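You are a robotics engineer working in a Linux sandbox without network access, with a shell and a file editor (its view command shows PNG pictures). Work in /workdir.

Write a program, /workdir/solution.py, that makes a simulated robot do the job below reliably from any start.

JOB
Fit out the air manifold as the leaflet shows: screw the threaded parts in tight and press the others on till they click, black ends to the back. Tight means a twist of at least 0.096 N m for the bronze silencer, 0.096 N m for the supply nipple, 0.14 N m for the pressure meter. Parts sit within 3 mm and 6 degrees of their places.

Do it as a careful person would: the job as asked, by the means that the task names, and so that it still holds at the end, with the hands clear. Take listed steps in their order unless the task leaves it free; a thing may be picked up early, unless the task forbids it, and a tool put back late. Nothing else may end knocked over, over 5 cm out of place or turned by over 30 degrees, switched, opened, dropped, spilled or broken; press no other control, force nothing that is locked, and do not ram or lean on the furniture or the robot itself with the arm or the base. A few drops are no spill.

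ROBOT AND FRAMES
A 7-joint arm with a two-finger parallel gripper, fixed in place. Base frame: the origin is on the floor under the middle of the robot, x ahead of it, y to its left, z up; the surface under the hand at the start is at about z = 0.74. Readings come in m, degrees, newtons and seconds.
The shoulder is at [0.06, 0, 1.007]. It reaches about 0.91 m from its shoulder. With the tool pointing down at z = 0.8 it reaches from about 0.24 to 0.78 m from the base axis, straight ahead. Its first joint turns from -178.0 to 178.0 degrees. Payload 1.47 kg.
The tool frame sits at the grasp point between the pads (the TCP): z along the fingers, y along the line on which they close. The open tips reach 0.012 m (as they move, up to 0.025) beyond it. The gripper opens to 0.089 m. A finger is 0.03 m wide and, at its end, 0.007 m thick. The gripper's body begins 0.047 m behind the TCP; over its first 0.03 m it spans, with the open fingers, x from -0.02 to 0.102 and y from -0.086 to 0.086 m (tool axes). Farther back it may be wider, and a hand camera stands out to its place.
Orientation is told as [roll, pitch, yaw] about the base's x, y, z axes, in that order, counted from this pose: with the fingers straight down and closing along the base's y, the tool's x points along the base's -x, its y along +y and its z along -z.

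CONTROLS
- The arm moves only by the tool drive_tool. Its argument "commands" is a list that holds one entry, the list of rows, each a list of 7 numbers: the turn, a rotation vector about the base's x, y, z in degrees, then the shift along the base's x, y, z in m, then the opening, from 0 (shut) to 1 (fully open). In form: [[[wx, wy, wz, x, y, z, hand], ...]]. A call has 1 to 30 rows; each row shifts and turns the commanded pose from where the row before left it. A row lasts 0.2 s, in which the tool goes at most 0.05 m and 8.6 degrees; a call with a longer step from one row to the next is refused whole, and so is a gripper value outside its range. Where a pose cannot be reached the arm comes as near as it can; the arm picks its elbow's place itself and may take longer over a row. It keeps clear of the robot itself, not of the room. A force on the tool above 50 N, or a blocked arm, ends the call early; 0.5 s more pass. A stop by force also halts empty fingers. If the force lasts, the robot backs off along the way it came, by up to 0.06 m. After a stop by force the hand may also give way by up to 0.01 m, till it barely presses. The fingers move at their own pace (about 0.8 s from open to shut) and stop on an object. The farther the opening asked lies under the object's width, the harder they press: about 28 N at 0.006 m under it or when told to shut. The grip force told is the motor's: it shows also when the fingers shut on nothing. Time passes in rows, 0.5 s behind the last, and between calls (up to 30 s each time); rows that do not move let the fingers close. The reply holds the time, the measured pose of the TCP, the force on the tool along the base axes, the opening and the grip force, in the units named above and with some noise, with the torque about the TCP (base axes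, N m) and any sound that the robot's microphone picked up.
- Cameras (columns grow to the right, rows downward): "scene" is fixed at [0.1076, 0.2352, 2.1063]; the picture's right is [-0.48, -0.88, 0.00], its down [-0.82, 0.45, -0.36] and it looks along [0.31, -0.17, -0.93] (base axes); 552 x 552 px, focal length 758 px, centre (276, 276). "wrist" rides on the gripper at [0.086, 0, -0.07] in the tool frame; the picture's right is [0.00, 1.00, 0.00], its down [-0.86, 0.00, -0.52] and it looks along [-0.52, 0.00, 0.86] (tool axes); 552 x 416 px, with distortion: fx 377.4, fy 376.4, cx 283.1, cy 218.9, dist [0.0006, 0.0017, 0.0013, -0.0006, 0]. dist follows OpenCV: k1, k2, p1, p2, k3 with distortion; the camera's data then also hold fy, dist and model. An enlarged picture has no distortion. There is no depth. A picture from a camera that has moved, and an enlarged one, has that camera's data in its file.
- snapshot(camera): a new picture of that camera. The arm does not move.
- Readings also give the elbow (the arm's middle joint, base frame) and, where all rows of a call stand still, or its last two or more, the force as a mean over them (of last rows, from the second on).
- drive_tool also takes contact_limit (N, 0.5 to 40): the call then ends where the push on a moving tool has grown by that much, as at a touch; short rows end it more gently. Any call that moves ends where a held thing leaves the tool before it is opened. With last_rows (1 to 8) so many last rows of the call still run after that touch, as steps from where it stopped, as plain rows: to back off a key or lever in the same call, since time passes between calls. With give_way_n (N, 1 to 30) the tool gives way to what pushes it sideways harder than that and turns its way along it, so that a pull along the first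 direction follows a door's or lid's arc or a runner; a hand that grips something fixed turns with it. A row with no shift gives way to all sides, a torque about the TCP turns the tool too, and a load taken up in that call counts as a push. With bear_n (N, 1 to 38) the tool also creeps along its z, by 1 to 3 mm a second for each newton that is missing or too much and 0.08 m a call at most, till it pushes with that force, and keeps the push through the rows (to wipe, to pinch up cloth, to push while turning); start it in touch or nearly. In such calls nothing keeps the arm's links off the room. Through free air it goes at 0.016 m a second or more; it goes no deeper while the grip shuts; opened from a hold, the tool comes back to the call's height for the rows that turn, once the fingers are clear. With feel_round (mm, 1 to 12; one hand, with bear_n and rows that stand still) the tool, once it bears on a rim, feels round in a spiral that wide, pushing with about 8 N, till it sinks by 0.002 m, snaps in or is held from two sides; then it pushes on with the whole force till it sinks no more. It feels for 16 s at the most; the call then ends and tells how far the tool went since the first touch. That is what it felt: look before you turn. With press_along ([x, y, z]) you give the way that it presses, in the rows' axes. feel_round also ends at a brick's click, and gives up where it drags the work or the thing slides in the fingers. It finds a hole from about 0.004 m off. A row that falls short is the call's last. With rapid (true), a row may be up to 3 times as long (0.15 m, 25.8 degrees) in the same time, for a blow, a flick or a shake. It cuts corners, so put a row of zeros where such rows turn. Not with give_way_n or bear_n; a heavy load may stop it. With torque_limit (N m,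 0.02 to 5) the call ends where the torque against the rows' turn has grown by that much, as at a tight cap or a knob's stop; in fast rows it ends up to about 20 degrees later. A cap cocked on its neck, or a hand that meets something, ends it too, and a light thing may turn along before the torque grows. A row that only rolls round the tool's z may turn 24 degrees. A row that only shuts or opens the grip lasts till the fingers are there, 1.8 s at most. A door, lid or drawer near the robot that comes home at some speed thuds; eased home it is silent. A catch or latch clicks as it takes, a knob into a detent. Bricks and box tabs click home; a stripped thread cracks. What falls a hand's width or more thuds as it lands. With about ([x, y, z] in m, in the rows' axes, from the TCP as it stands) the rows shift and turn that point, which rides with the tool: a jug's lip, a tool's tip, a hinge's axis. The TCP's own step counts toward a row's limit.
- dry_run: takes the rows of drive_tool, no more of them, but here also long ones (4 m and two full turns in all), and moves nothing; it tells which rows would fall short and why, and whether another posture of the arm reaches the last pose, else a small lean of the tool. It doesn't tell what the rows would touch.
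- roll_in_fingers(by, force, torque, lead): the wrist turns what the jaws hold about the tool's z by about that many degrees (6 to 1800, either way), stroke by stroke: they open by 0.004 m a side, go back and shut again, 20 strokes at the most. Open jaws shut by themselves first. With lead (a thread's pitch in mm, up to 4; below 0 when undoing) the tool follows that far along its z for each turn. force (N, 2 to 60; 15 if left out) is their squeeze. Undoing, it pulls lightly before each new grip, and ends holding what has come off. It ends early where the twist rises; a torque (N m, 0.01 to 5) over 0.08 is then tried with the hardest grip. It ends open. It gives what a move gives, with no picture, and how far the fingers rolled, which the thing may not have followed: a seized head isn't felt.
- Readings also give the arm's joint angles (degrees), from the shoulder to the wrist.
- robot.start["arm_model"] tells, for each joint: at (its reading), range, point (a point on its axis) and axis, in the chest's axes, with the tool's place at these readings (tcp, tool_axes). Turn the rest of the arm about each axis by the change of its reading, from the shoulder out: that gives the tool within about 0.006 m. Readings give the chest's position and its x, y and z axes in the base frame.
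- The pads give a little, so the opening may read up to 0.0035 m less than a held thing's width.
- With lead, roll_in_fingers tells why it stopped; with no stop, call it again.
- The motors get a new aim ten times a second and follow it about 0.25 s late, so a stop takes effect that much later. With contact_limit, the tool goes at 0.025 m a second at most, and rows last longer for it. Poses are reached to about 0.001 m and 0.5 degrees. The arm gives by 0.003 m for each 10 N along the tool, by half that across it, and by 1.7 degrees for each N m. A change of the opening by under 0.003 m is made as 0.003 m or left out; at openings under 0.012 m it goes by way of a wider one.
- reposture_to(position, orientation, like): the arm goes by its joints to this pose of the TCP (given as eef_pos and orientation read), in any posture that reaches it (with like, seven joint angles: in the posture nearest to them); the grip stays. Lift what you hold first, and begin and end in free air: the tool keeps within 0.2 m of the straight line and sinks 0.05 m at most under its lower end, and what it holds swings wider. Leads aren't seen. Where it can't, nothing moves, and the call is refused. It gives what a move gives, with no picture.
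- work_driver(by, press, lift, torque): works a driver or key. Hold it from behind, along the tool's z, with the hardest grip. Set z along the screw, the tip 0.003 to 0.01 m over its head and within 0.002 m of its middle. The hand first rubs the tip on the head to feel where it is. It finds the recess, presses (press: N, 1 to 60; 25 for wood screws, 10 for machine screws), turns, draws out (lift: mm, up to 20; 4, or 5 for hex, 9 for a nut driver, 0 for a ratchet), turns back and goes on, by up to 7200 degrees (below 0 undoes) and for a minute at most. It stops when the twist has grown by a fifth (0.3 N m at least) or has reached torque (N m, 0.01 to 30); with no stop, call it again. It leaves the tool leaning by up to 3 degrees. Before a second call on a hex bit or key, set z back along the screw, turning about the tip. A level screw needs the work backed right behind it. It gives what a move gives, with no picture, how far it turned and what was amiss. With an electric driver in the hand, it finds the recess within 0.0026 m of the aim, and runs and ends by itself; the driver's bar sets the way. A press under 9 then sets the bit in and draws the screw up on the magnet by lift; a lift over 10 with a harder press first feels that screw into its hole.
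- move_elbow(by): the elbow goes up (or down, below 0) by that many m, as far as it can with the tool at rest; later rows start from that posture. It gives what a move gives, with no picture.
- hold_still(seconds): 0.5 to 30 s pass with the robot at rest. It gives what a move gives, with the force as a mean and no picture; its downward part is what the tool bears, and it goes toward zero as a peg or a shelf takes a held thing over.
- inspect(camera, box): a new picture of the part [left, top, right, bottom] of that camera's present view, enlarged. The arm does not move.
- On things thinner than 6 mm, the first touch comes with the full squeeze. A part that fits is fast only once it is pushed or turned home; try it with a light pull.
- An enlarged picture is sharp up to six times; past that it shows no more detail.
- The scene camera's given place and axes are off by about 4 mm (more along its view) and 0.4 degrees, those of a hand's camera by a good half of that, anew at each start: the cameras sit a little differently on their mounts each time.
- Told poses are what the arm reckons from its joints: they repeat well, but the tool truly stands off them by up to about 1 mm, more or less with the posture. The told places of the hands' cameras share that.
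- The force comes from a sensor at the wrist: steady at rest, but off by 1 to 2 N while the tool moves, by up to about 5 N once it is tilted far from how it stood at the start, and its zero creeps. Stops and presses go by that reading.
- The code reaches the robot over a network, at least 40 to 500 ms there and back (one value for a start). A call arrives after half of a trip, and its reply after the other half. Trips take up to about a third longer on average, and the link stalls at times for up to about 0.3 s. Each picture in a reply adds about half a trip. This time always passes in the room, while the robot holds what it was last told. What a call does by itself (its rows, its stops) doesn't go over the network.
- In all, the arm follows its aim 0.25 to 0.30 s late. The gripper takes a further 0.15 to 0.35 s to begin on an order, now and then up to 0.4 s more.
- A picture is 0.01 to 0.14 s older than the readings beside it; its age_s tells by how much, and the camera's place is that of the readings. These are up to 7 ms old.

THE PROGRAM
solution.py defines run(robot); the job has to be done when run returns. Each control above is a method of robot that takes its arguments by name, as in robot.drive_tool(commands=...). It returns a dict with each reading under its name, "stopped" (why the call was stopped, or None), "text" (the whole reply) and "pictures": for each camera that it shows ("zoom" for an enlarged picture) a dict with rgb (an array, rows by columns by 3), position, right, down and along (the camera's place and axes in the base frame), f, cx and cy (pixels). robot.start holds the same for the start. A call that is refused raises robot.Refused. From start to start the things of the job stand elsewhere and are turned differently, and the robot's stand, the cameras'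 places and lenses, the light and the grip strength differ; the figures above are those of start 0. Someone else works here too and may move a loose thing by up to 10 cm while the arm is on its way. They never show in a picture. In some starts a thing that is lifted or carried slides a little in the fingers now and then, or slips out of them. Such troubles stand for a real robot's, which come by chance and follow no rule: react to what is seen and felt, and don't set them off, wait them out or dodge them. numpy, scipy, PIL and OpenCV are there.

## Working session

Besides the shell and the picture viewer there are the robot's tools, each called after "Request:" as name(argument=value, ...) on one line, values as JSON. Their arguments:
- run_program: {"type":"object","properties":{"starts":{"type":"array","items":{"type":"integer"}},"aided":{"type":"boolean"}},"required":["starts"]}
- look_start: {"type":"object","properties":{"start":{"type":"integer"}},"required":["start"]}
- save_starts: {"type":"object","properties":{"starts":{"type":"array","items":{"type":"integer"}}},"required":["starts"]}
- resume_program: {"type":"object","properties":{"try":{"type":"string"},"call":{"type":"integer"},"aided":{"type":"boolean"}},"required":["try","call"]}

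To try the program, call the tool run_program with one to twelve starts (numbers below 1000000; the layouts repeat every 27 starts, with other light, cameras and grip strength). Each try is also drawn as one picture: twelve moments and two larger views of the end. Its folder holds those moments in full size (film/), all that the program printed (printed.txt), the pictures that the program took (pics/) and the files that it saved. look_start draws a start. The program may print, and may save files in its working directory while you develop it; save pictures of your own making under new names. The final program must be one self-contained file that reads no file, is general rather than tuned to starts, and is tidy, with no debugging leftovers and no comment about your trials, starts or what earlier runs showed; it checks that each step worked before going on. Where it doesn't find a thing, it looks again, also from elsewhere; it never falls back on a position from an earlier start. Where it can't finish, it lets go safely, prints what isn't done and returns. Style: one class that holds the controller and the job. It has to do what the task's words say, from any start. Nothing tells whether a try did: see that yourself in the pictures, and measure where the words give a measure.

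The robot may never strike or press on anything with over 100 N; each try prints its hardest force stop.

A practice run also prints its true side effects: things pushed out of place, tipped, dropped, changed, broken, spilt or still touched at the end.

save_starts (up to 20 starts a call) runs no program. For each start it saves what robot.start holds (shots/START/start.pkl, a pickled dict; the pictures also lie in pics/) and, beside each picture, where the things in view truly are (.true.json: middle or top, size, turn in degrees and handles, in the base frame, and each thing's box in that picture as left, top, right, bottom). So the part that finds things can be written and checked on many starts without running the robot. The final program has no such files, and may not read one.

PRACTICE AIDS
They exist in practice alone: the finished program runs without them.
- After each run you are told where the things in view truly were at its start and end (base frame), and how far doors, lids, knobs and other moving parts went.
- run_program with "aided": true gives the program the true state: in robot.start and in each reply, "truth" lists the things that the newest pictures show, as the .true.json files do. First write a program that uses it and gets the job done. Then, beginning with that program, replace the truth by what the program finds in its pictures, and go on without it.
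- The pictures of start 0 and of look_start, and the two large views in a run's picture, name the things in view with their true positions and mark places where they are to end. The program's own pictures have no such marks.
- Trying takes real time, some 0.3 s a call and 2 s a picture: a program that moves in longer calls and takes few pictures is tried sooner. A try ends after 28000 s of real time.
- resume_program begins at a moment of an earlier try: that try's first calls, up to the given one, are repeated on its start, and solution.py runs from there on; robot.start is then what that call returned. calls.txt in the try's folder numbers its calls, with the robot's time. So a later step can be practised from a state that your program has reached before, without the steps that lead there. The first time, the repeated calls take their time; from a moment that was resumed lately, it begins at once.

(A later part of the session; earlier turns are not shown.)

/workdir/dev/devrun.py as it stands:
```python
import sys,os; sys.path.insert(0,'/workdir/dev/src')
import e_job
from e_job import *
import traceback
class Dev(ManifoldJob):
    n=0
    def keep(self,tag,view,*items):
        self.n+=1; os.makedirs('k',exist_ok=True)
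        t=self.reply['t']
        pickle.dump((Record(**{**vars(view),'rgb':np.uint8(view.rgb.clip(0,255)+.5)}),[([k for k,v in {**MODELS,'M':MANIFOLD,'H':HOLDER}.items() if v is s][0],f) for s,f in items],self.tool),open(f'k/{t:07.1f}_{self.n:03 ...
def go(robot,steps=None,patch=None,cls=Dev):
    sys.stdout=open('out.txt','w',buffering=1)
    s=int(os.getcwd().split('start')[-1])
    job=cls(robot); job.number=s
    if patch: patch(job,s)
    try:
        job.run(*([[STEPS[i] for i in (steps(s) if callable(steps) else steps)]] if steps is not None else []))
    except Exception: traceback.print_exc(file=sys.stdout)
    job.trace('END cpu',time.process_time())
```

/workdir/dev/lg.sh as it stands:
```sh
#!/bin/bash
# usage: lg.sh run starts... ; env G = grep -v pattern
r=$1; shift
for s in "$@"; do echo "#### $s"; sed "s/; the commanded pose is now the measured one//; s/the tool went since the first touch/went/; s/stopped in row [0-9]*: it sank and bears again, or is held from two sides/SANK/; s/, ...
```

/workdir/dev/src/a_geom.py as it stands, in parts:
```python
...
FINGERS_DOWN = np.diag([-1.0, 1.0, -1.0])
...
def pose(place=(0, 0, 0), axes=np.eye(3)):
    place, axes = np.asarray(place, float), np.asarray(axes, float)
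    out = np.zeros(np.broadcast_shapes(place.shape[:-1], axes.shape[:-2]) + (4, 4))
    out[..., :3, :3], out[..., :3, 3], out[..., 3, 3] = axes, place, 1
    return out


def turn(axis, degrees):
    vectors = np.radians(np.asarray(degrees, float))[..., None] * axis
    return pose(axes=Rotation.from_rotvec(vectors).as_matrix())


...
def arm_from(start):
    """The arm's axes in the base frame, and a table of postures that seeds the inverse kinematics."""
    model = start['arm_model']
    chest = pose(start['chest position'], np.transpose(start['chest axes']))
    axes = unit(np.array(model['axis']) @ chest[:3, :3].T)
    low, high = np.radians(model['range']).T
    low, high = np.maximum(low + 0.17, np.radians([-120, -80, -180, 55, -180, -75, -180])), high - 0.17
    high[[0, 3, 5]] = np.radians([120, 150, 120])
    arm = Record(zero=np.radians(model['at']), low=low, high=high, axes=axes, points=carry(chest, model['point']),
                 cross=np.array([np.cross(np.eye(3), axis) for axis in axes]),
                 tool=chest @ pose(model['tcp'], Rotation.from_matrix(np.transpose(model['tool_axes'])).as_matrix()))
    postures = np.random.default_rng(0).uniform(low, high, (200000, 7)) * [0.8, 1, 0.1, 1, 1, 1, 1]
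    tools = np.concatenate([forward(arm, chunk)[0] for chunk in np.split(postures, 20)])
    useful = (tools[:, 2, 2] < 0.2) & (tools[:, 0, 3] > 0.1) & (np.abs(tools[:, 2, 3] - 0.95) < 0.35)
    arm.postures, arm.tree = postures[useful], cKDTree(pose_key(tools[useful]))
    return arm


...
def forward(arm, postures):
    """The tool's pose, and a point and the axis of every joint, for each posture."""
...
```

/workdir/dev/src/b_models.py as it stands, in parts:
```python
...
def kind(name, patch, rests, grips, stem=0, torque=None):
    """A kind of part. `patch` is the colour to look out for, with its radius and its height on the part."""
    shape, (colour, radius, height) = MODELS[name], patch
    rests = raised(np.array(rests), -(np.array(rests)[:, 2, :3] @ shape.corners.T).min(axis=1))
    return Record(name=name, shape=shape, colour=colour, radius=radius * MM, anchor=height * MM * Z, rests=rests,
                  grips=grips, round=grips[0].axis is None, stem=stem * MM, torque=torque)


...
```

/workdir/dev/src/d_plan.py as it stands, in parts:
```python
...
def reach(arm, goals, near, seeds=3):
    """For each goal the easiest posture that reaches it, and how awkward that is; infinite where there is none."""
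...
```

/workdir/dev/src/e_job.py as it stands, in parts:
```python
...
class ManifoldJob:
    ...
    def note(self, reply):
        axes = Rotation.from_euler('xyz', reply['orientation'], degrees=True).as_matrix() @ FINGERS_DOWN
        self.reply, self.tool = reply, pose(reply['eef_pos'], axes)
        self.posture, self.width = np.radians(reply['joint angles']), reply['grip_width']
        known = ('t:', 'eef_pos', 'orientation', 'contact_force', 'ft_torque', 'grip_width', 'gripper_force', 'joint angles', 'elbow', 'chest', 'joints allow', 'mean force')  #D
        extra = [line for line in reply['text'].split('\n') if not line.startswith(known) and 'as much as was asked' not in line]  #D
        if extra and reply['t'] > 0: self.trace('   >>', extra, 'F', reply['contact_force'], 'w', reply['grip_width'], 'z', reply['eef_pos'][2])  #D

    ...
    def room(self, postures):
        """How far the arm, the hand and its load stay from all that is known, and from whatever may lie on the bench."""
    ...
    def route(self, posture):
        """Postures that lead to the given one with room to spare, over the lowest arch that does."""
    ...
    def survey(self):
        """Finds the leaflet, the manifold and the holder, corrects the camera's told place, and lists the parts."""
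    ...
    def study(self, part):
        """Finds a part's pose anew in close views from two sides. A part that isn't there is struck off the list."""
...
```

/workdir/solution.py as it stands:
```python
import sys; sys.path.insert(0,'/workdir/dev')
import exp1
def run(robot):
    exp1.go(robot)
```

```bash
cd /workdir/dev; G='hover share|down|site share|settled|fixtures|found|grip|study' W=420 ./lg.sh 010 24 8 9
```

```text
#### 24
 47.7 POSTURE OFF [-39.38,54.96,-0.98,55.0,0.82,80.41,139.91] [3.18,3.64,-8.72,-15.8,7.38,2.19,-2.41]
 50.0 >> ['out of reach,approached as far as the arm can: row 1 (row 1: the arm is stretched; short by 0.008 m and 0.0 degrees)'] F [-0.2,0.0,0.0] w 0.09 z 0.9
 50.0 stretch 0.76 [-7.2,5.1,-0.5] [-38.0,66.0,-8.0,25.0,8.0,89.0,138.0]
 50.9 >> ['out of reach,approached as far as the arm can: row 1 (row 1: the arm is stretched; short by 0.015 m and 0.0 degrees)'] F [-0.2,0.2,0.2] w 0.09 z 0.9
 50.9 stretch 0.78 [-19.0,14.2,0.4] [-38.0,66.0,-8.0,25.0,8.0,89.0,138.0]
 52.1 ===== ('meter',-30,122) cpu 10.48
 59.5 plan meter fit w 40.0 theta 0.36 lean 0.38 costs 0.35 0.07 early 0.0
 79.0 held shares 0.73 0.72 shift [-0.19,0.32,0.37] turn [-0.62,-0.35,-0.11] slid-steady [-0.26,0.01,0.21]
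 82.6 beside 8.9
 88.5 touch True 8.1
 95.8 >> ['went: [-0.0004,-0.0002,-0.0038]','SANK'] F [-0.2,0.2,0.5] w 0.04 z 0.82
 95.8 felt 4.3 [-0.26,-0.17]
 162.6 >> ['fingers rolled: 1030.0','strokes: 7'] F [-0.5,0.6,0.0] w 0.06 z 0.81
 162.6 rolled 1.5
 186.4 >> ['fingers rolled: 30.0','strokes: 2','TIGHT'] F [0.2,0.6,0.2] w 0.06 z 0.81
 186.4 rolled 2.0
 212.6 twist [((1.3),0.25),((3.5),0.24),((5.1),0.5),((6.2),0.82),((8.7),0.77),((10.7),0.72),((12.6),0.69),((14.8),0.61),((17.0),0.6),((18.9),0.46),((20.7),0.58),((22.7),0.71),((27.2),0.92),((32.6),0.68),((37.6),0.61),((43.1),0.48),((47.4),0.85),((52.5),0.74),((57.8),0.69),((63.2),0.47),((67.5),0.68),((72.3),0.96)]
 216.2 ===== ('cap',34,120) cpu 11.88
 223.2 plan cap fit w 30.0 theta 0.69 lean 0.14 costs 0.15 0.25 early 0.0
 242.1 held shares 0.79 0.82 shift [-0.46,0.13,0.54] turn [-0.1,-0.51,0.38] slid-steady [-0.26,0.01,0.42]
 245.8 beside 11.9
 250.3 touch True 9.7
 261.4 >> ['heard: snap'] F [-9.3,-2.1,13.4] w 0.03 z 0.81
 271.4 push 9.5:2 5.4:-0 5.5:1 4.3:2 2.7:2 1.3:2 1.2:4 1.1:6 0.9:8 0.6:13* 0.1:12 0.1:14 0.1:17 0.1:19 -0.3:21 -1.3:21 -1.5:22 -3.2:22 -3.6:24
 278.0 pull -3.7:22 -3.7:19 -3.7:17 -3.7:14 -3.7:13 -3.7:10
 281.4 ===== ('blank',20,-63) cpu 13.07
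 288.7 plan blank stand w 62.0 theta 11.93 lean 12.0 costs 1.24 0.41 early 0.0
 310.1 held shares 0.99 1.0 shift [-0.41,-0.69,0.53] turn [0.92,1.65,0.76] slid-steady [-0.75,0.36,0.87]
 314.1 bench True [-0.21,0.51,0.89] [0.2,0.8,0.6]
 317.2 plan blank fit w 62.0 theta 0.0 lean 0.0 costs 0.1 0.17 early 0.0
 335.3 held shares 0.93 0.93 shift [0.07,1.09,0.46] turn [0.19,-0.35,0.41] slid-steady [-0.31,0.06,0.3]
 338.8 beside 7.6
 344.8 touch True 4.9
 358.0 >> ['heard: snap'] F [-11.3,-1.4,21.8] w 0.06 z 0.8
 362.5 push 5.3:2 2.5:-0 1.5:-0 0.7:3 0.7:4 0.6:7 0.6:9 0.5:12 0.5:14 0.4:18 0.4:20 -0.5:22* -0.5:23 -0.5:26 -0.5:28 -3.7:27
 369.1 pull -3.7:22 -3.8:21 -3.7:18 -3.7:17 -3.7:13 -3.7:12
 372.6 ===== ('green',20,21) cpu 14.62
 379.8 plan green lay w 62.0 theta 124.39 lean 35.0 costs 2.35 4.39 early 0.0
 401.2 held shares 0.87 0.88 shift [-0.3,-1.1,-0.27] turn [-0.78,-0.33,-1.09] slid-steady [0.06,0.01,-0.11]
 404.9 bench True [-0.2,-0.02,0.75] [0.4,0.1,0.6]
 408.4 plan green stand w 62.0 theta 31.0 lean 59.0 costs 3.5 0.68 early 0.0
 589.1 >> ['heard: thud','stopped: the held thing left the tool'] F [0.3,0.3,0.6] w 0.05 z 0.97
 609.3 plan green lay w 62.0 theta 77.55 lean 12.0 costs 1.26 3.6 early 0.0
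 626.1 held shares 0.96 0.95 shift [-0.0,0.1,-0.13] turn [0.25,0.68,0.11] slid-steady [-0.16,0.07,0.13]
 630.0 bench False [0.1,-0.55,-0.44] [0.3,0.0,2.0]
 633.0 plan green stand w 62.0 theta 31.0 lean 59.0 costs 3.39 0.55 early 0.0
 657.5 held shares 0.71 0.69 shift [-0.7,-0.04,-1.81] turn [1.37,4.92,1.25] slid-steady [0.31,0.12,-0.02]
 661.3 bench True [-0.34,-0.46,1.57] [0.3,0.2,0.9]
 664.3 plan green fit w 62.0 theta 0.0 lean 0.0 costs 0.24 0.3 early 0.0
 683.2 held shares 0.83 0.83 shift [-0.89,-0.94,0.04] turn [0.68,-1.0,0.31] slid-steady [-0.28,0.23,0.39]
 686.6 beside 8.0
 693.0 touch True 1.5
 704.0 >> ['heard: snap'] F [-12.1,-1.7,23.7] w 0.06 z 0.8
 712.9 push 1.4:2 1.3:6 1.3:8 1.3:9 1.2:13 1.2:14 1.1:17 1.1:19 0.7:23 0.0:24* -0.1:27 -0.1:28 -0.2:30 -0.3:33 -0.3:35 -0.4:38 -0.8:39 -6.7:32
 719.5 pull -6.7:31 -6.7:29 -6.7:25 -6.7:24 -6.7:21 -6.7:19
 723.0 END cpu 40.73
#### 8
 43.1 ===== ('silencer',37,-110) cpu 7.59
 54.2 plan silencer lay w 22.0 theta 108.89 lean 12.0 costs 0.26 4.99 early 0.0
 78.7 held shares 0.96 0.97 shift [1.24,0.48,0.4] turn [-0.53,-0.37,-0.63] slid-steady [-0.57,0.02,0.99]
 83.0 bench True [-0.04,0.49,-0.66] [0.0,0.0,0.3]
 87.1 plan silencer lay w 22.0 theta 109.0 lean 12.0 costs 0.07 4.66 early 0.0
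 101.6 held shares 0.94 0.95 shift [-0.37,0.31,0.12] turn [-0.14,-0.44,0.49] slid-steady [-1.21,-0.05,1.28]
 106.0 bench True [0.26,0.65,0.0] [0.1,0.1,0.1]
 109.2 plan silencer stand w 16.0 theta 38.0 lean 59.0 costs 11.95 2.37 early 0.0
 131.4 >> ['heard: thud'] F [-0.2,0.3,0.6] w 0.05 z 0.97
 144.0 plan silencer lay w 45.0 theta 90.0 lean 35.61 costs 5.74 11.4 early 0.0
 164.3 held shares 0.98 0.99 shift [1.7,0.73,0.18] turn [-0.35,-0.85,-0.9] slid-steady [-0.38,0.02,0.53]
 168.8 bench True [0.14,-0.08,-0.88] [0.2,-0.2,0.4]
 172.0 plan silencer stand w 16.0 theta 38.0 lean 59.0 costs 10.99 2.46 early 0.0
silencer: the silencer is not where it was
 190.7 plan silencer stand w 16.0 theta 37.97 lean 59.0 costs 12.04 2.39 early 0.0
 216.1 held shares 0.95 0.94 shift [-2.43,0.04,-0.6] turn [-0.88,0.83,3.12] slid-steady [0.0,0.02,0.02]
 222.3 hole False tip z -8.67 off [0.05,-0.47] [-0.4,0.3,1.4]
 225.6 plan silencer fit w 22.0 theta 0.06 lean 0.04 costs 1.86 0.17 early 0.0
 245.9 held shares 0.81 0.84 shift [0.68,-0.72,0.16] turn [-0.38,0.71,5.79] slid-steady [0.07,-0.06,-0.03]
 250.5 beside 9.0
 257.4 touch True 4.4
 267.2 >> ['went: [-0.0001,0.0003,-0.0006]','SANK'] F [-0.7,-0.5,0.1] w 0.02 z 0.81
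 267.2 felt 3.6 [-0.14,0.02]
 330.3 >> ['fingers rolled: 1000.0','strokes: 7'] F [-0.2,-0.1,0.0] w 0.03 z 0.8
 330.3 rolled 0.7
 353.3 >> ['fingers rolled: 84.0','strokes: 3','TIGHT'] F [-0.2,-0.1,0.1] w 0.03 z 0.8
 353.3 rolled -0.1
 382.5 twist [((1.5),0.19),((3.4),0.2),((5.1),0.36),((6.8),0.51),((9.0),0.45),((10.9),0.45),((12.9),0.44),((15.0),0.43),((17.0),0.36),((18.9),0.35),((21.1),0.35),((23.2),0.32),((28.2),0.23),((33.3),0.21),((38.6),0.17),((43.4),0.12),((48.7),0.06),((53.6),0.0),((59.0),-0.09),((63.4),0.19),((67.9),0.49),((73.0),0.44)]
 385.7 ===== ('stopper',-38,-63) cpu 13.83
 394.8 plan stopper lay w 16.0 theta 102.64 lean 12.0 costs 1.43 13.15 early 0.0
 415.4 held shares 0.87 0.88 shift [-2.97,-0.29,-0.56] turn [0.08,0.14,1.35] slid-steady [-0.87,-0.07,0.78]
 419.8 bench True [0.23,0.27,-0.44] [-0.2,-0.3,0.5]
 423.1 plan stopper stand w 16.0 theta 31.0 lean 59.0 costs 12.29 1.44 early 5.3
 459.4 plan stopper stand w 16.0 theta 30.89 lean 59.0 costs 12.15 1.3 early 4.82
 485.5 held shares 0.76 0.8 shift [0.75,-2.11,0.17] turn [0.85,1.72,-0.35] slid-steady [-0.47,0.05,0.36]
 491.4 hole False tip z -5.81 off [-0.21,0.47] [-0.5,-0.2,0.2]
 495.0 plan stopper fit w 16.0 theta 0.06 lean 0.01 costs 0.91 0.22 early 0.0
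 512.2 held shares 0.39 0.37 shift [-0.05,-0.86,-0.01] turn [-1.9,0.71,0.36] slid-steady [-1.04,0.03,1.21]
 516.2 beside 9.9
 520.9 touch True 8.4
 532.2 >> ['heard: snap'] F [-4.0,-0.2,9.3] w 0.02 z 0.8
 549.8 >> ['stops so far: 1,the hardest at 51 N','stopped in row 2: the force on the tool passed its limit at 51 N (the readings are from after the stop)'] F [-2.8,0.2,4.4] w 0.02 z 0.8
 551.1 >> ['stops so far: 1,the hardest at 51 N'] F [-5.0,0.2,7.4] w 0.02 z 0.8
 552.3 >> ['stops so far: 1,the hardest at 51 N'] F [-6.7,0.4,11.0] w 0.02 z 0.8
 553.6 >> ['stops so far: 1,the hardest at 51 N'] F [-7.7,0.2,12.9] w 0.02 z 0.8
 554.8 >> ['stops so far: 1,the hardest at 51 N'] F [-9.7,0.4,16.8] w 0.02 z 0.8
 556.1 >> ['stops so far: 1,the hardest at 51 N'] F [-10.4,0.3,18.8] w 0.02 z 0.8
 557.3 >> ['stops so far: 1,the hardest at 51 N'] F [-12.5,0.6,22.5] w 0.02 z 0.8
 558.6 >> ['stops so far: 1,the hardest at 51 N'] F [-13.4,0.6,24.4] w 0.02 z 0.8
 559.8 >> ['stops so far: 1,the hardest at 51 N'] F [-15.4,0.8,28.1] w 0.02 z 0.8
 561.1 >> ['stops so far: 1,the hardest at 51 N'] F [-16.5,0.8,30.1] w 0.02 z 0.8
 561.1 push 8.5:3 8.5:6 8.4:8 8.4:12 8.3:14 8.3:18 8.2:20 7.9:22 -1.1:9* -1.1:11 -1.1:15 -1.1:17 -1.1:20 -1.2:22 -1.2:26 -1.7:27 -2.7:28 -2.7:29 -2.8:33 -2.9:35 -3.0:40 -3.0:41 -3.0:4 -3.0:7 -3.0:11 -3.0:13 -3.0:17 -3.0:19 -3.0:22 -3.0:24 -3.0:28 -3.1:30
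 562.4 >> ['stops so far: 1,the hardest at 51 N'] F [-16.3,2.0,28.6] w 0.02 z 0.8
 563.6 >> ['stops so far: 1,the hardest at 51 N'] F [-14.4,1.9,24.9] w 0.02 z 0.8
 564.8 >> ['stops so far: 1,the hardest at 51 N'] F [-13.3,1.7,22.9] w 0.02 z 0.8
 566.0 >> ['stops so far: 1,the hardest at 51 N'] F [-11.6,1.7,19.1] w 0.02 z 0.8
 567.3 >> ['stops so far: 1,the hardest at 51 N'] F [-10.4,1.7,17.1] w 0.02 z 0.8
 568.5 >> ['stops so far: 1,the hardest at 51 N'] F [-7.7,0.4,13.1] w 0.02 z 0.8
 568.5 pull -3.1:29 -3.1:25 -3.1:23 -3.1:19 -3.1:17 -3.1:13
 570.8 >> ['stops so far: 1,the hardest at 51 N'] F [-0.4,-0.1,0.7] w 0.02 z 0.8
 572.6 >> ['stops so far: 1,the hardest at 51 N'] F [-0.2,-0.1,0.0] w 0.02 z 0.84
 572.6 END cpu 16.91
#### 9
 34.5 ===== ('nipple',0,-141) cpu 7.59
 45.6 plan nipple lay w 44.0 theta 90.0 lean 12.04 costs 2.0 5.55 early 0.0
 63.3 held shares 0.86 0.88 shift [-0.54,0.95,-0.27] turn [-0.87,0.21,-1.0] slid-steady [-0.62,-0.04,0.63]
 66.8 bench True [-0.13,0.04,-0.25] [0.1,0.2,0.8]
 69.6 plan nipple stand w 22.0 theta 65.0 lean 25.0 costs 5.05 2.66 early 6.17
nipple: the nipple is not where it was
 85.9 plan nipple stand w 22.0 theta 26.42 lean 64.0 costs 12.93 2.28 early 6.24
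 115.0 plan nipple stand w 22.0 theta 25.81 lean 64.0 costs 12.35 2.2 early 6.47
 138.6 held shares 0.82 0.83 shift [-1.21,-1.15,-0.5] turn [0.09,1.51,0.48] slid-steady [-0.82,0.12,1.22]
 143.0 hole False tip z -2.12 off [0.2,-0.92] [-0.1,0.2,-0.5]
 145.8 plan nipple fit w 22.0 theta 0.01 lean 0.06 costs 1.8 0.21 early 0.0
 161.9 held shares 0.78 0.86 shift [0.59,-0.47,0.1] turn [0.14,1.59,1.99] slid-steady [-2.08,0.02,2.62]
 164.8 beside 9.3
 169.0 touch True 4.6
 174.6 >> ['went: [-0.0001,0.0002,-0.0004]','SANK'] F [0.4,0.1,0.3] w 0.02 z 0.81
 174.6 felt 4.1 [-0.22,0.31]
 235.6 >> ['fingers rolled: 990.0','strokes: 7'] F [0.3,0.2,-0.1] w 0.03 z 0.81
 235.6 rolled 1.5
 258.2 >> ['fingers rolled: 63.0','strokes: 3','TIGHT'] F [0.2,0.3,-0.1] w 0.03 z 0.81
 258.2 rolled 1.5
 281.5 twist [((1.2),0.5),((3.0),0.5),((5.5),0.45),((7.3),0.45),((9.4),0.44),((11.2),0.41),((13.3),0.38),((15.3),0.38),((17.3),0.36),((19.4),0.31),((21.6),0.31),((23.8),0.29),((28.8),0.22),((33.8),0.16),((38.9),0.13),((44.1),0.04),((49.0),0.0),((54.3),-0.1),((58.7),0.28),((63.1),0.47),((68.3),0.44),((73.3),0.36)]
 284.3 ===== ('fitting',-38,63) cpu 11.75
fitting: no way to take the fitting
fitting: no way to take the fitting
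fitting: no way to take the fitting
fitting: no way to take the fitting
fitting: no way to take the fitting
fitting: no way to take the fitting
fitting: no way to take the fitting
fitting: no way to take the fitting
fitting: no way to take the fitting
fitting: no way to take the fitting
 305.0 >> ['out of reach,approached as far as the arm can: row 2 (row 2: the arm is stretched; short by 0.021 m and 0.0 degrees)'] F [-0.2,0.7,-0.1] w 0.03 z 1.23
not done: the fitting
 305.0 ===== ('red',20,63) cpu 13.76
 313.4 plan red stand w 62.0 theta 64.85 lean 25.0 costs 2.39 1.24 early 0.0
 331.1 held shares 0.82 0.82 shift [2.0,-0.69,0.51] turn [0.18,0.18,-0.07] slid-steady [0.06,0.01,-0.04]
 334.6 bench True [-0.42,0.12,-0.14] [-0.3,0.8,-0.3]
 337.4 plan red fit w 62.0 theta 0.0 lean 0.0 costs 0.37 0.43 early 0.0
 356.9 held shares 0.79 0.77 shift [-1.24,1.22,0.03] turn [-0.54,-0.86,-0.3] slid-steady [-0.48,-0.13,0.56]
 360.0 beside 7.8
 365.5 touch True 4.9
 378.5 >> ['heard: snap'] F [-11.7,0.1,19.6] w 0.06 z 0.8
 380.5 push 4.6:-1 2.2:-1 1.1:-0 1.1:2 1.0:6 0.9:8 0.9:11 0.9:13 0.8:15 0.8:18 0.7:20 0.6:23 -0.9:20* -2.9:22 -4.9:22
 386.4 pull -4.9:19 -4.9:17 -4.9:14 -4.9:12 -4.9:8 -4.9:6
 390.1 END cpu 16.2
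```

```bash
cd /workdir/dev; W=200 ./lg.sh 010 24 | sed -n '/408.4/,/609.3/p'; W=200 ./lg.sh 010 8 | sed -n '/109.2/,/144.0/p;/423.1/,/459.4/p'; W=200 ./lg.sh 010 9 | sed -n '/85.9/,/115.0/p;/284.3/,/no way/p';  G='hover share|down|site share|settled|fixtures|found 13|grip|study|stops so far' W=330 ./lg.sh 010 10 26 17
```

```text
 408.4 plan green stand w 62.0 theta 31.0 lean 59.0 costs 3.5 0.68 early 0.0
 420.6 hover share 0.98 shift [0.36,-1.55,-0.33] [0.17,0.1,-0.41]
 424.3 down [0.25,0.1,-0.37] None [0.1,0.4,0.6]
 425.8 grip 62.0 [0.1,1.0,1.0]
green: it found no way there; nothing moved
 447.7 study green shares 0.0 0.0 tilt 180.0 at [326.8,613.67,766.14] low 0.0
 459.4 study green shares 0.0 0.0 tilt 180.0 at [490.73,465.94,766.14] low 0.0
 475.8 study green shares 0.0 0.0 tilt 90.0 at [495.39,679.06,772.14] low -0.0
 485.9 study green shares 0.08 0.08 tilt 155.07 at [467.72,123.02,759.27] low -0.06
 496.4 study green shares 0.03 0.02 tilt 155.03 at [662.47,285.01,759.27] low -0.06
 503.2 study green shares 0.0 0.0 tilt 180.0 at [677.27,372.15,766.14] low 0.0
 515.1 study green shares 0.0 0.0 tilt 155.0 at [604.3,638.05,759.3] low -0.0
 530.4 study green shares 0.21 0.18 tilt 89.53 at [676.47,290.34,753.44] low -0.11
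 552.1 study green shares 0.08 0.08 tilt 89.58 at [605.42,-114.06,772.14] low -0.24
 568.7 study green shares 0.0 0.0 tilt 90.0 at [417.83,-226.61,772.14] low -0.0
 586.5 study green shares 0.0 0.0 tilt 155.0 at [373.68,-563.98,759.3] low -0.0
 589.1 >> ['heard: thud','stopped: the held thing left the tool'] F [0.3,0.3,0.6] w 0.05 z 0.97
green: no green was found
 609.3 study green shares 0.9 0.9 tilt 89.55 at [507.51,-560.73,753.09] low -0.32
 109.2 plan silencer stand w 16.0 theta 38.0 lean 59.0 costs 11.95 2.37 early 0.0
 120.0 hover share 0.98 shift [0.09,0.6,-0.01] [-0.0,-0.01,0.19]
 124.1 down [-0.16,0.31,0.14] None [-0.4,0.3,0.7]
 125.7 grip 15.5 [-0.2,0.4,0.8]
silencer: it found no way there; nothing moved
 131.4 >> ['heard: thud'] F [-0.2,0.3,0.6] w 0.05 z 0.97
 144.0 study silencer shares 0.91 0.91 tilt 97.04 at [817.46,-255.61,749.46] low -0.59
 423.1 plan stopper stand w 16.0 theta 31.0 lean 59.0 costs 12.29 1.44 early 5.3
 435.9 hover share 1.0 shift [-0.03,3.71,0.06] [0.01,0.09,1.31]
 440.0 down [0.04,-0.13,-0.35] None [-0.3,0.3,1.1]
 441.7 grip 16.0 [-0.2,0.2,1.1]
stopper: it found no way there; nothing moved
 459.4 study stopper shares 1.0 1.0 tilt 89.89 at [278.6,-427.29,748.33] low -0.41
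 85.9 study nipple shares 0.58 0.6 tilt 90.42 at [399.26,-521.67,750.06] low -0.29
 85.9 plan nipple stand w 22.0 theta 26.42 lean 64.0 costs 12.93 2.28 early 6.24
 94.4 hover share 0.6 shift [-0.02,-0.14,-0.02] [0.04,0.03,-0.31]
 97.7 down [-0.34,-0.4,-0.43] None [-0.2,0.5,-0.4]
 99.0 grip 22.1 [0.3,0.5,0.3]
nipple: it found no way there; nothing moved
 115.0 study nipple shares 0.68 0.69 tilt 89.81 at [383.25,-621.29,749.98] low -0.41
 284.3 ===== ('fitting',-38,63) cpu 11.75
 291.4 study fitting shares 0.81 0.81 tilt 90.06 at [554.48,-363.22,748.49] low -0.25
fitting: no way to take the fitting
#### 10
 43.0 ===== ('silencer',37,-110) cpu 7.18
 53.1 plan silencer lay w 22.0 theta 72.85 lean 25.0 costs 1.13 13.12 early 0.0
 60.9 POSTURE OFF [-9.76,-0.45,4.66,139.33,25.08,57.69,41.17] [13.16,-0.05,-13.16,-0.03,-0.08,0.01,-0.07]
 77.4 held shares 0.92 0.91 shift [0.57,-0.22,0.02] turn [0.46,0.71,0.3] slid-steady [0.95,0.05,-0.89]
 81.6 bench True [0.02,-0.19,-0.5] [0.5,-0.6,0.6]
 84.8 plan silencer stand w 16.0 theta 38.0 lean 59.0 costs 11.71 2.44 early 0.0
silencer: it found no way there; nothing moved
silencer: no way to take the silencer
silencer: no way to take the silencer
silencer: no way to take the silencer
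silencer: no way to take the silencer
silencer: no way to take the silencer
silencer: no way to take the silencer
silencer: no way to take the silencer
silencer: no way to take the silencer
 128.1 >> ['out of reach,approached as far as the arm can: row 1 (row 1: the arm is stretched; short by 0.007 m and 0.0 degrees)'] F [-0.1,-1.0,-0.1] w 0.05 z 1.15
not done: the silencer
 128.1 ===== ('fitting',-38,63) cpu 9.84
 138.9 plan fitting lay w 16.0 theta 78.44 lean 12.0 costs 0.37 5.45 early 0.0
 158.1 held shares 0.71 0.75 shift [0.36,-1.51,0.06] turn [-0.05,1.66,-0.06] slid-steady [-3.62,0.02,2.04]
 162.2 bench True [-0.44,0.39,0.19] [-0.2,0.0,0.3]
 165.4 plan fitting stand w 16.0 theta 31.0 lean 59.0 costs 4.7 1.6 early 5.83
fitting: the fitting is not where it was
 188.1 plan fitting lay w 16.0 theta 101.91 lean 12.0 costs 0.63 5.1 early 0.0
 211.7 held shares 0.89 0.89 shift [-1.28,-0.66,-0.31] turn [-0.28,0.75,0.04] slid-steady [-0.18,-0.0,0.16]
 215.6 bench True [-0.08,-0.19,1.01] [0.0,0.4,0.4]
 218.6 plan fitting stand w 16.0 theta 31.0 lean 59.0 costs 4.47 1.42 early 5.82
 243.2 held shares 0.86 0.91 shift [0.01,0.58,0.24] turn [0.44,0.31,-0.56] slid-steady [-2.59,-0.07,2.39]
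 247.1 hole False tip z -4.33 off [0.15,-0.61] [-0.1,-0.5,-0.6]
 250.3 plan fitting fit w 16.0 theta 0.05 lean 0.14 costs 0.87 0.24 early 0.0
 268.4 held shares 0.97 0.98 shift [-0.08,-1.04,0.29] turn [-1.17,0.37,0.46] slid-steady [-0.6,-0.01,0.81]
 272.4 beside 9.6
 277.0 touch True 8.0
 293.9 >> ['heard: snap'] F [-11.5,-2.8,22.3] w 0.02 z 0.8
 304.6 push 7.1:-0 4.9:-0 3.9:-0 2.6:0 1.2:1 1.1:4 1.1:6 1.1:10 1.0:12 1.0:16 1.0:18 0.9:19 0.4:22 -1.1:22* -1.4:24 -2.4:24 -3.5:26 -3.5:27 -3.5:31 -3.5:33 -3.5:36 -3.5:38 -3.6:42
 311.7 pull -3.6:38 -3.6:36 -3.6:33 -3.6:31 -3.6:27 -3.6:25
 315.2 END cpu 13.34
#### 26
 42.9 ===== ('silencer',37,-110) cpu 8.93
 54.2 plan silencer stand w 16.0 theta 43.66 lean 53.0 costs 3.82 2.35 early 0.0
silencer: it found no way there; nothing moved
 82.6 plan silencer lay w 22.0 theta 131.85 lean 35.0 costs 0.55 4.41 early 0.0
 102.1 held shares 0.99 1.0 shift [0.14,-1.09,0.07] turn [-0.83,-0.36,-0.09] slid-steady [0.05,-0.01,-0.04]
 106.2 bench True [0.19,0.04,-0.18] [-0.1,-0.2,0.5]
 109.3 plan silencer stand w 16.0 theta 38.0 lean 59.0 costs 3.4 2.42 early 0.0
silencer: it found no way there; nothing moved
 139.6 plan silencer stand w 16.0 theta 37.95 lean 59.0 costs 3.44 2.36 early 0.0
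 161.3 held shares 0.89 0.9 shift [-1.3,0.35,-0.56] turn [0.7,0.53,0.19] slid-steady [0.24,0.0,-0.31]
 165.7 hole False tip z -8.96 off [0.36,-0.35] [-0.4,-0.3,1.3]
 168.8 plan silencer fit w 22.0 theta 0.0 lean 0.06 costs 1.76 0.2 early 0.0
 184.7 >> ['heard: thud','stopped: the held thing left the tool'] F [0.1,-0.4,0.0] w 0.01 z 0.87
silencer: the silencer slipped out of the fingers
 197.6 plan silencer lay w 22.0 theta 84.74 lean 12.0 costs 0.3 3.8 early 0.0
 218.5 held shares 0.92 0.98 shift [-1.49,-1.09,-0.34] turn [-0.26,0.57,-0.37] slid-steady [-1.6,-0.05,1.65]
 222.5 bench True [-0.28,0.16,0.23] [0.1,-0.3,0.3]
 225.6 plan silencer stand w 16.0 theta 38.0 lean 59.0 costs 3.51 2.3 early 0.0
 251.1 held shares 0.83 0.85 shift [1.96,-0.35,0.66] turn [-0.8,-0.83,0.27] slid-steady [-0.5,-0.03,0.76]
 256.1 hole True tip z 2.49 off [0.57,0.06] [0.0,-0.3,0.5]
 266.7 >> ['went: [-0.0009,-0.0032,-0.0083]','SANK'] F [0.2,-0.7,0.8] w 0.01 z 0.8
 266.7 felt tip z -5.91 off [-0.43,-3.14] [0.2,-0.7,0.8]
 269.9 plan silencer fit w 22.0 theta 0.04 lean 0.02 costs 1.81 0.18 early 0.0
 287.2 held shares 0.95 0.94 shift [0.87,-0.64,0.33] turn [0.14,1.09,-1.95] slid-steady [-0.91,0.07,1.16]
 291.0 beside 8.6
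 296.9 touch True 7.8
 304.3 >> ['went: [-0.001,0.0,-0.0039]','SANK'] F [0.4,-0.4,0.4] w 0.02 z 0.81
 304.3 felt 3.7 [-0.45,0.28]
 366.0 >> ['fingers rolled: 1050.0','strokes: 7'] F [0.1,-0.5,-0.1] w 0.03 z 0.81
 366.0 rolled 1.4
 386.4 >> ['fingers rolled: 11.0','strokes: 2','TIGHT'] F [0.0,-0.5,-0.2] w 0.03 z 0.81
 386.4 rolled 1.2
 413.1 twist [((1.6),0.18),((3.5),0.16),((5.7),0.16),((7.6),0.19),((9.2),0.33),((11.0),0.57),((12.8),0.6),((15.1),0.44),((17.2),0.42),((19.2),0.4),((21.0),0.42),((23.1),0.46),((28.2),0.38),((33.3),0.36),((38.4),0.27),((43.5),0.25),((48.8),0.16),((53.6),0.11),((59.0),-0.03),((63.8),-0.08),((68.5),0.28),((72.6),0.58)]
 416.1 ===== ('stopper',-38,-63) cpu 16.49
 424.2 plan stopper lay w 28.0 theta 90.0 lean 35.0 costs 2.83 4.73 early 0.0
 444.3 held shares 0.81 0.93 shift [-3.91,0.33,2.81] turn [-1.6,2.04,-1.4] slid-steady [-2.66,-0.28,2.58]
 448.6 bench True [0.03,-0.07,-0.51] [0.1,-0.5,0.3]
 451.7 plan stopper stand w 16.0 theta 31.0 lean 59.0 costs 4.4 1.36 early 5.25
 478.8 held shares 0.82 0.81 shift [-1.67,-0.77,-0.28] turn [-0.21,-0.96,0.74] slid-steady [-0.2,0.01,0.17]
 484.3 hole False tip z -4.47 off [0.45,-0.28] [0.0,-0.5,0.0]
 487.3 plan stopper fit w 16.0 theta 0.03 lean 0.05 costs 0.86 0.23 early 0.0
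 504.0 held shares 0.47 0.47 shift [-0.05,-1.07,0.03] turn [-1.24,0.09,0.04] slid-steady [-1.18,0.12,1.39]
 507.7 beside 10.1
 514.5 touch True 1.4
 523.7 >> ['heard: snap'] F [-11.4,0.5,22.0] w 0.02 z 0.8
 531.8 push 1.3:4 1.3:6 1.2:8 1.2:12 1.1:15 1.1:19 1.0:21 -0.2:22* -0.5:24 -1.5:25 -2.1:26 -2.9:26 -3.5:28 -3.5:32 -3.6:36
 538.8 pull -3.6:31 -3.6:29 -3.6:25 -3.6:23 -3.6:18 -3.5:16
 542.3 END cpu 18.41
#### 17
 34.3 ===== ('silencer',-37,-110) cpu 9.27
 45.1 plan silencer lay w 22.0 theta 108.98 lean 12.0 costs 1.04 4.77 early 0.0
 68.1 held shares 0.9 0.97 shift [-1.53,-1.16,-0.26] turn [0.62,0.1,-1.29] slid-steady [-2.63,-0.04,3.28]
 71.9 bench True [0.04,0.56,0.23] [-0.3,0.4,0.2]
 74.8 plan silencer lay w 22.0 theta 109.0 lean 12.0 costs 0.08 4.45 early 0.0
 87.3 held shares 0.94 0.95 shift [-0.27,-1.23,0.09] turn [0.74,-0.41,-0.86] slid-steady [-1.66,-0.05,2.13]
 90.9 bench True [0.15,0.28,-0.28] [-0.3,0.5,0.2]
 93.8 plan silencer stand w 16.0 theta 38.0 lean 59.0 costs 11.69 2.45 early 0.0
 118.0 held shares 0.63 0.89 shift [-1.66,-0.11,2.56] turn [-1.05,1.12,2.26] slid-steady [-1.5,-0.01,2.6]
 123.8 hole True tip z -8.58 off [0.07,-0.02] [-1.5,-0.1,0.6]
 126.7 plan silencer fit w 22.0 theta 0.07 lean 0.06 costs 1.82 0.25 early 0.0
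 145.0 held shares 0.95 0.99 shift [-0.23,-0.3,-0.0] turn [-0.02,0.51,-1.97] slid-steady [-0.83,-0.1,0.97]
 148.5 beside 8.9
 155.0 touch True 7.5
 172.4 >> ['went: [-0.0002,0.0003,-0.0004]'] F [0.6,-3.2,1.1] w 0.02 z 0.81
 172.4 felt 3.5 [-0.44,0.29]
 243.1 >> ['fingers rolled: 1074.0','strokes: 8','TIGHT'] F [0.0,0.5,-0.6] w 0.03 z 0.8
 243.1 rolled -0.6
 267.4 twist [((1.9),0.18),((3.6),0.21),((5.4),0.39),((7.1),0.52),((9.4),0.44),((11.2),0.38),((13.5),0.43),((15.5),0.39),((17.4),0.39),((19.3),0.34),((21.4),0.35),((23.4),0.33),((28.7),0.24),((33.6),0.19),((39.0),0.17),((44.1),0.12),((49.1),0.03),((54.0),0.01),((59.4),-0.12),((63.7),0.22),((68.3),0.52),((73.5),0.43)]
 270.4 ===== ('fitting',-38,63) cpu 13.13
 277.3 plan fitting stand w 16.0 theta 31.26 lean 59.0 costs 12.48 1.5 early 4.58
 295.7 held shares 0.9 0.88 shift [-2.57,-1.04,-0.64] turn [0.34,-1.9,0.24] slid-steady [0.33,0.04,-0.49]
 300.4 hole True tip z -0.76 off [0.62,-1.23] [-0.4,0.5,-0.6]
 305.7 >> ['went: [0.0001,0.0031,-0.0058]','SANK'] F [-0.6,0.4,0.1] w 0.02 z 0.79
 305.7 felt tip z -6.66 off [0.32,1.97] [-0.6,0.4,0.1]
 308.7 plan fitting fit w 16.0 theta 0.07 lean 0.05 costs 0.98 0.29 early 0.0
 326.6 held shares 0.94 0.94 shift [-0.69,-0.02,0.17] turn [-0.21,-0.29,-0.06] slid-steady [-0.95,-0.0,1.25]
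 330.6 beside 9.9
 336.9 touch True 1.4
 346.4 >> ['heard: snap'] F [-9.4,-1.0,22.6] w 0.02 z 0.8
 355.8 push 1.3:2 1.3:6 1.2:8 1.2:12 1.2:14 1.1:18 1.0:20 0.9:21 -0.5:23* -1.6:25 -1.8:25 -3.2:26 -3.2:29 -3.2:31 -3.3:35 -3.3:37 -3.3:42 -3.3:43
 362.2 pull -3.3:41 -3.3:39 -3.3:35 -3.3:33 -3.3:29 -3.3:27
 365.9 END cpu 14.84
```

```bash
cd /workdir/dev; python - <<'EOF'
def sub(f,a,b):
    s=open(f).read(); assert s.count(a)==1,(f,a,s.count(a)); open(f,'w').write(s.replace(a,b))
a='src/a_geom.py'
sub(a,"[-120, -80, -180, 55, -180, -75, -180]","[-120, -80, -180, 34, -180, -75, -180]")
EOF
cat > exp2.py <<'EOF'
import devrun
from devrun import *
class Exp(Dev):
    def snapshot(self):
        r=super().snapshot(); self.shots.append(r); return r
    def run(self):
        self.shots=[]
        self.survey()
        pickle.dump((self.shots,self.gains,self.mount),open('shots.pkl','wb'))
        for p in sorted(self.loose,key=lambda p:p.frame[1,3]):
            try: self.study(p)
            except Exception as e: print('ERR',e)
        pickle.dump((self.manifold,self.holder,self.fixtures,self.bench,self.level,[(p.kind.name,p.frame) for p in self.loose]),open('world.pkl','wb'))
        rng=np.random.default_rng(self.number); log=[]
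        for i in range(30):
            while 1:
                p=[rng.uniform(.3,.75),rng.uniform(-.55,.55),rng.uniform(.83,.9)]
                lean=rng.choice([-30,-25,0,30,53,59,59,64]); G=pose(p)@turn(Z,rng.uniform(0,360))@pose(axes=FINGERS_DOWN)@turn(Y,-lean)
                q,c=reach(self.arm,G[None],self.posture)
                if c[0]<3 and self.room(q)[0]>.025: break
            try: cs=self.route(q[0])
            except RuntimeError: continue
            stops=np.concatenate([np.linspace(a, b, int(np.abs(a - b)[:6].max() / 1.2) + 2)[1:] for a, b in zip(cs, cs[1:])])
            for stop,tool in zip(stops,forward(self.arm,stops)[0]):
                q0=self.posture
                try:
                    self.note(self.robot.reposture_to(position=tool[:3, 3].tolist(), orientation=Rotation.from_matrix(tool[:3, :3] @ FINGERS_DOWN).as_euler('xyz', degrees=True).tolist(),like=np.degrees(stop).tolist()))
                    log.append((q0,stop,self.posture,None))
                except self.robot.Refused as e:
                    log.append((q0,stop,None,str(e))); break
        pickle.dump(log,open('moves.pkl','wb'))
def go(robot): devrun.go(robot,None,None,Exp)
EOF
sed -i 's/exp1/exp2/g' /workdir/solution.py; python -c "import exp2"
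```

```text
(no output)
```

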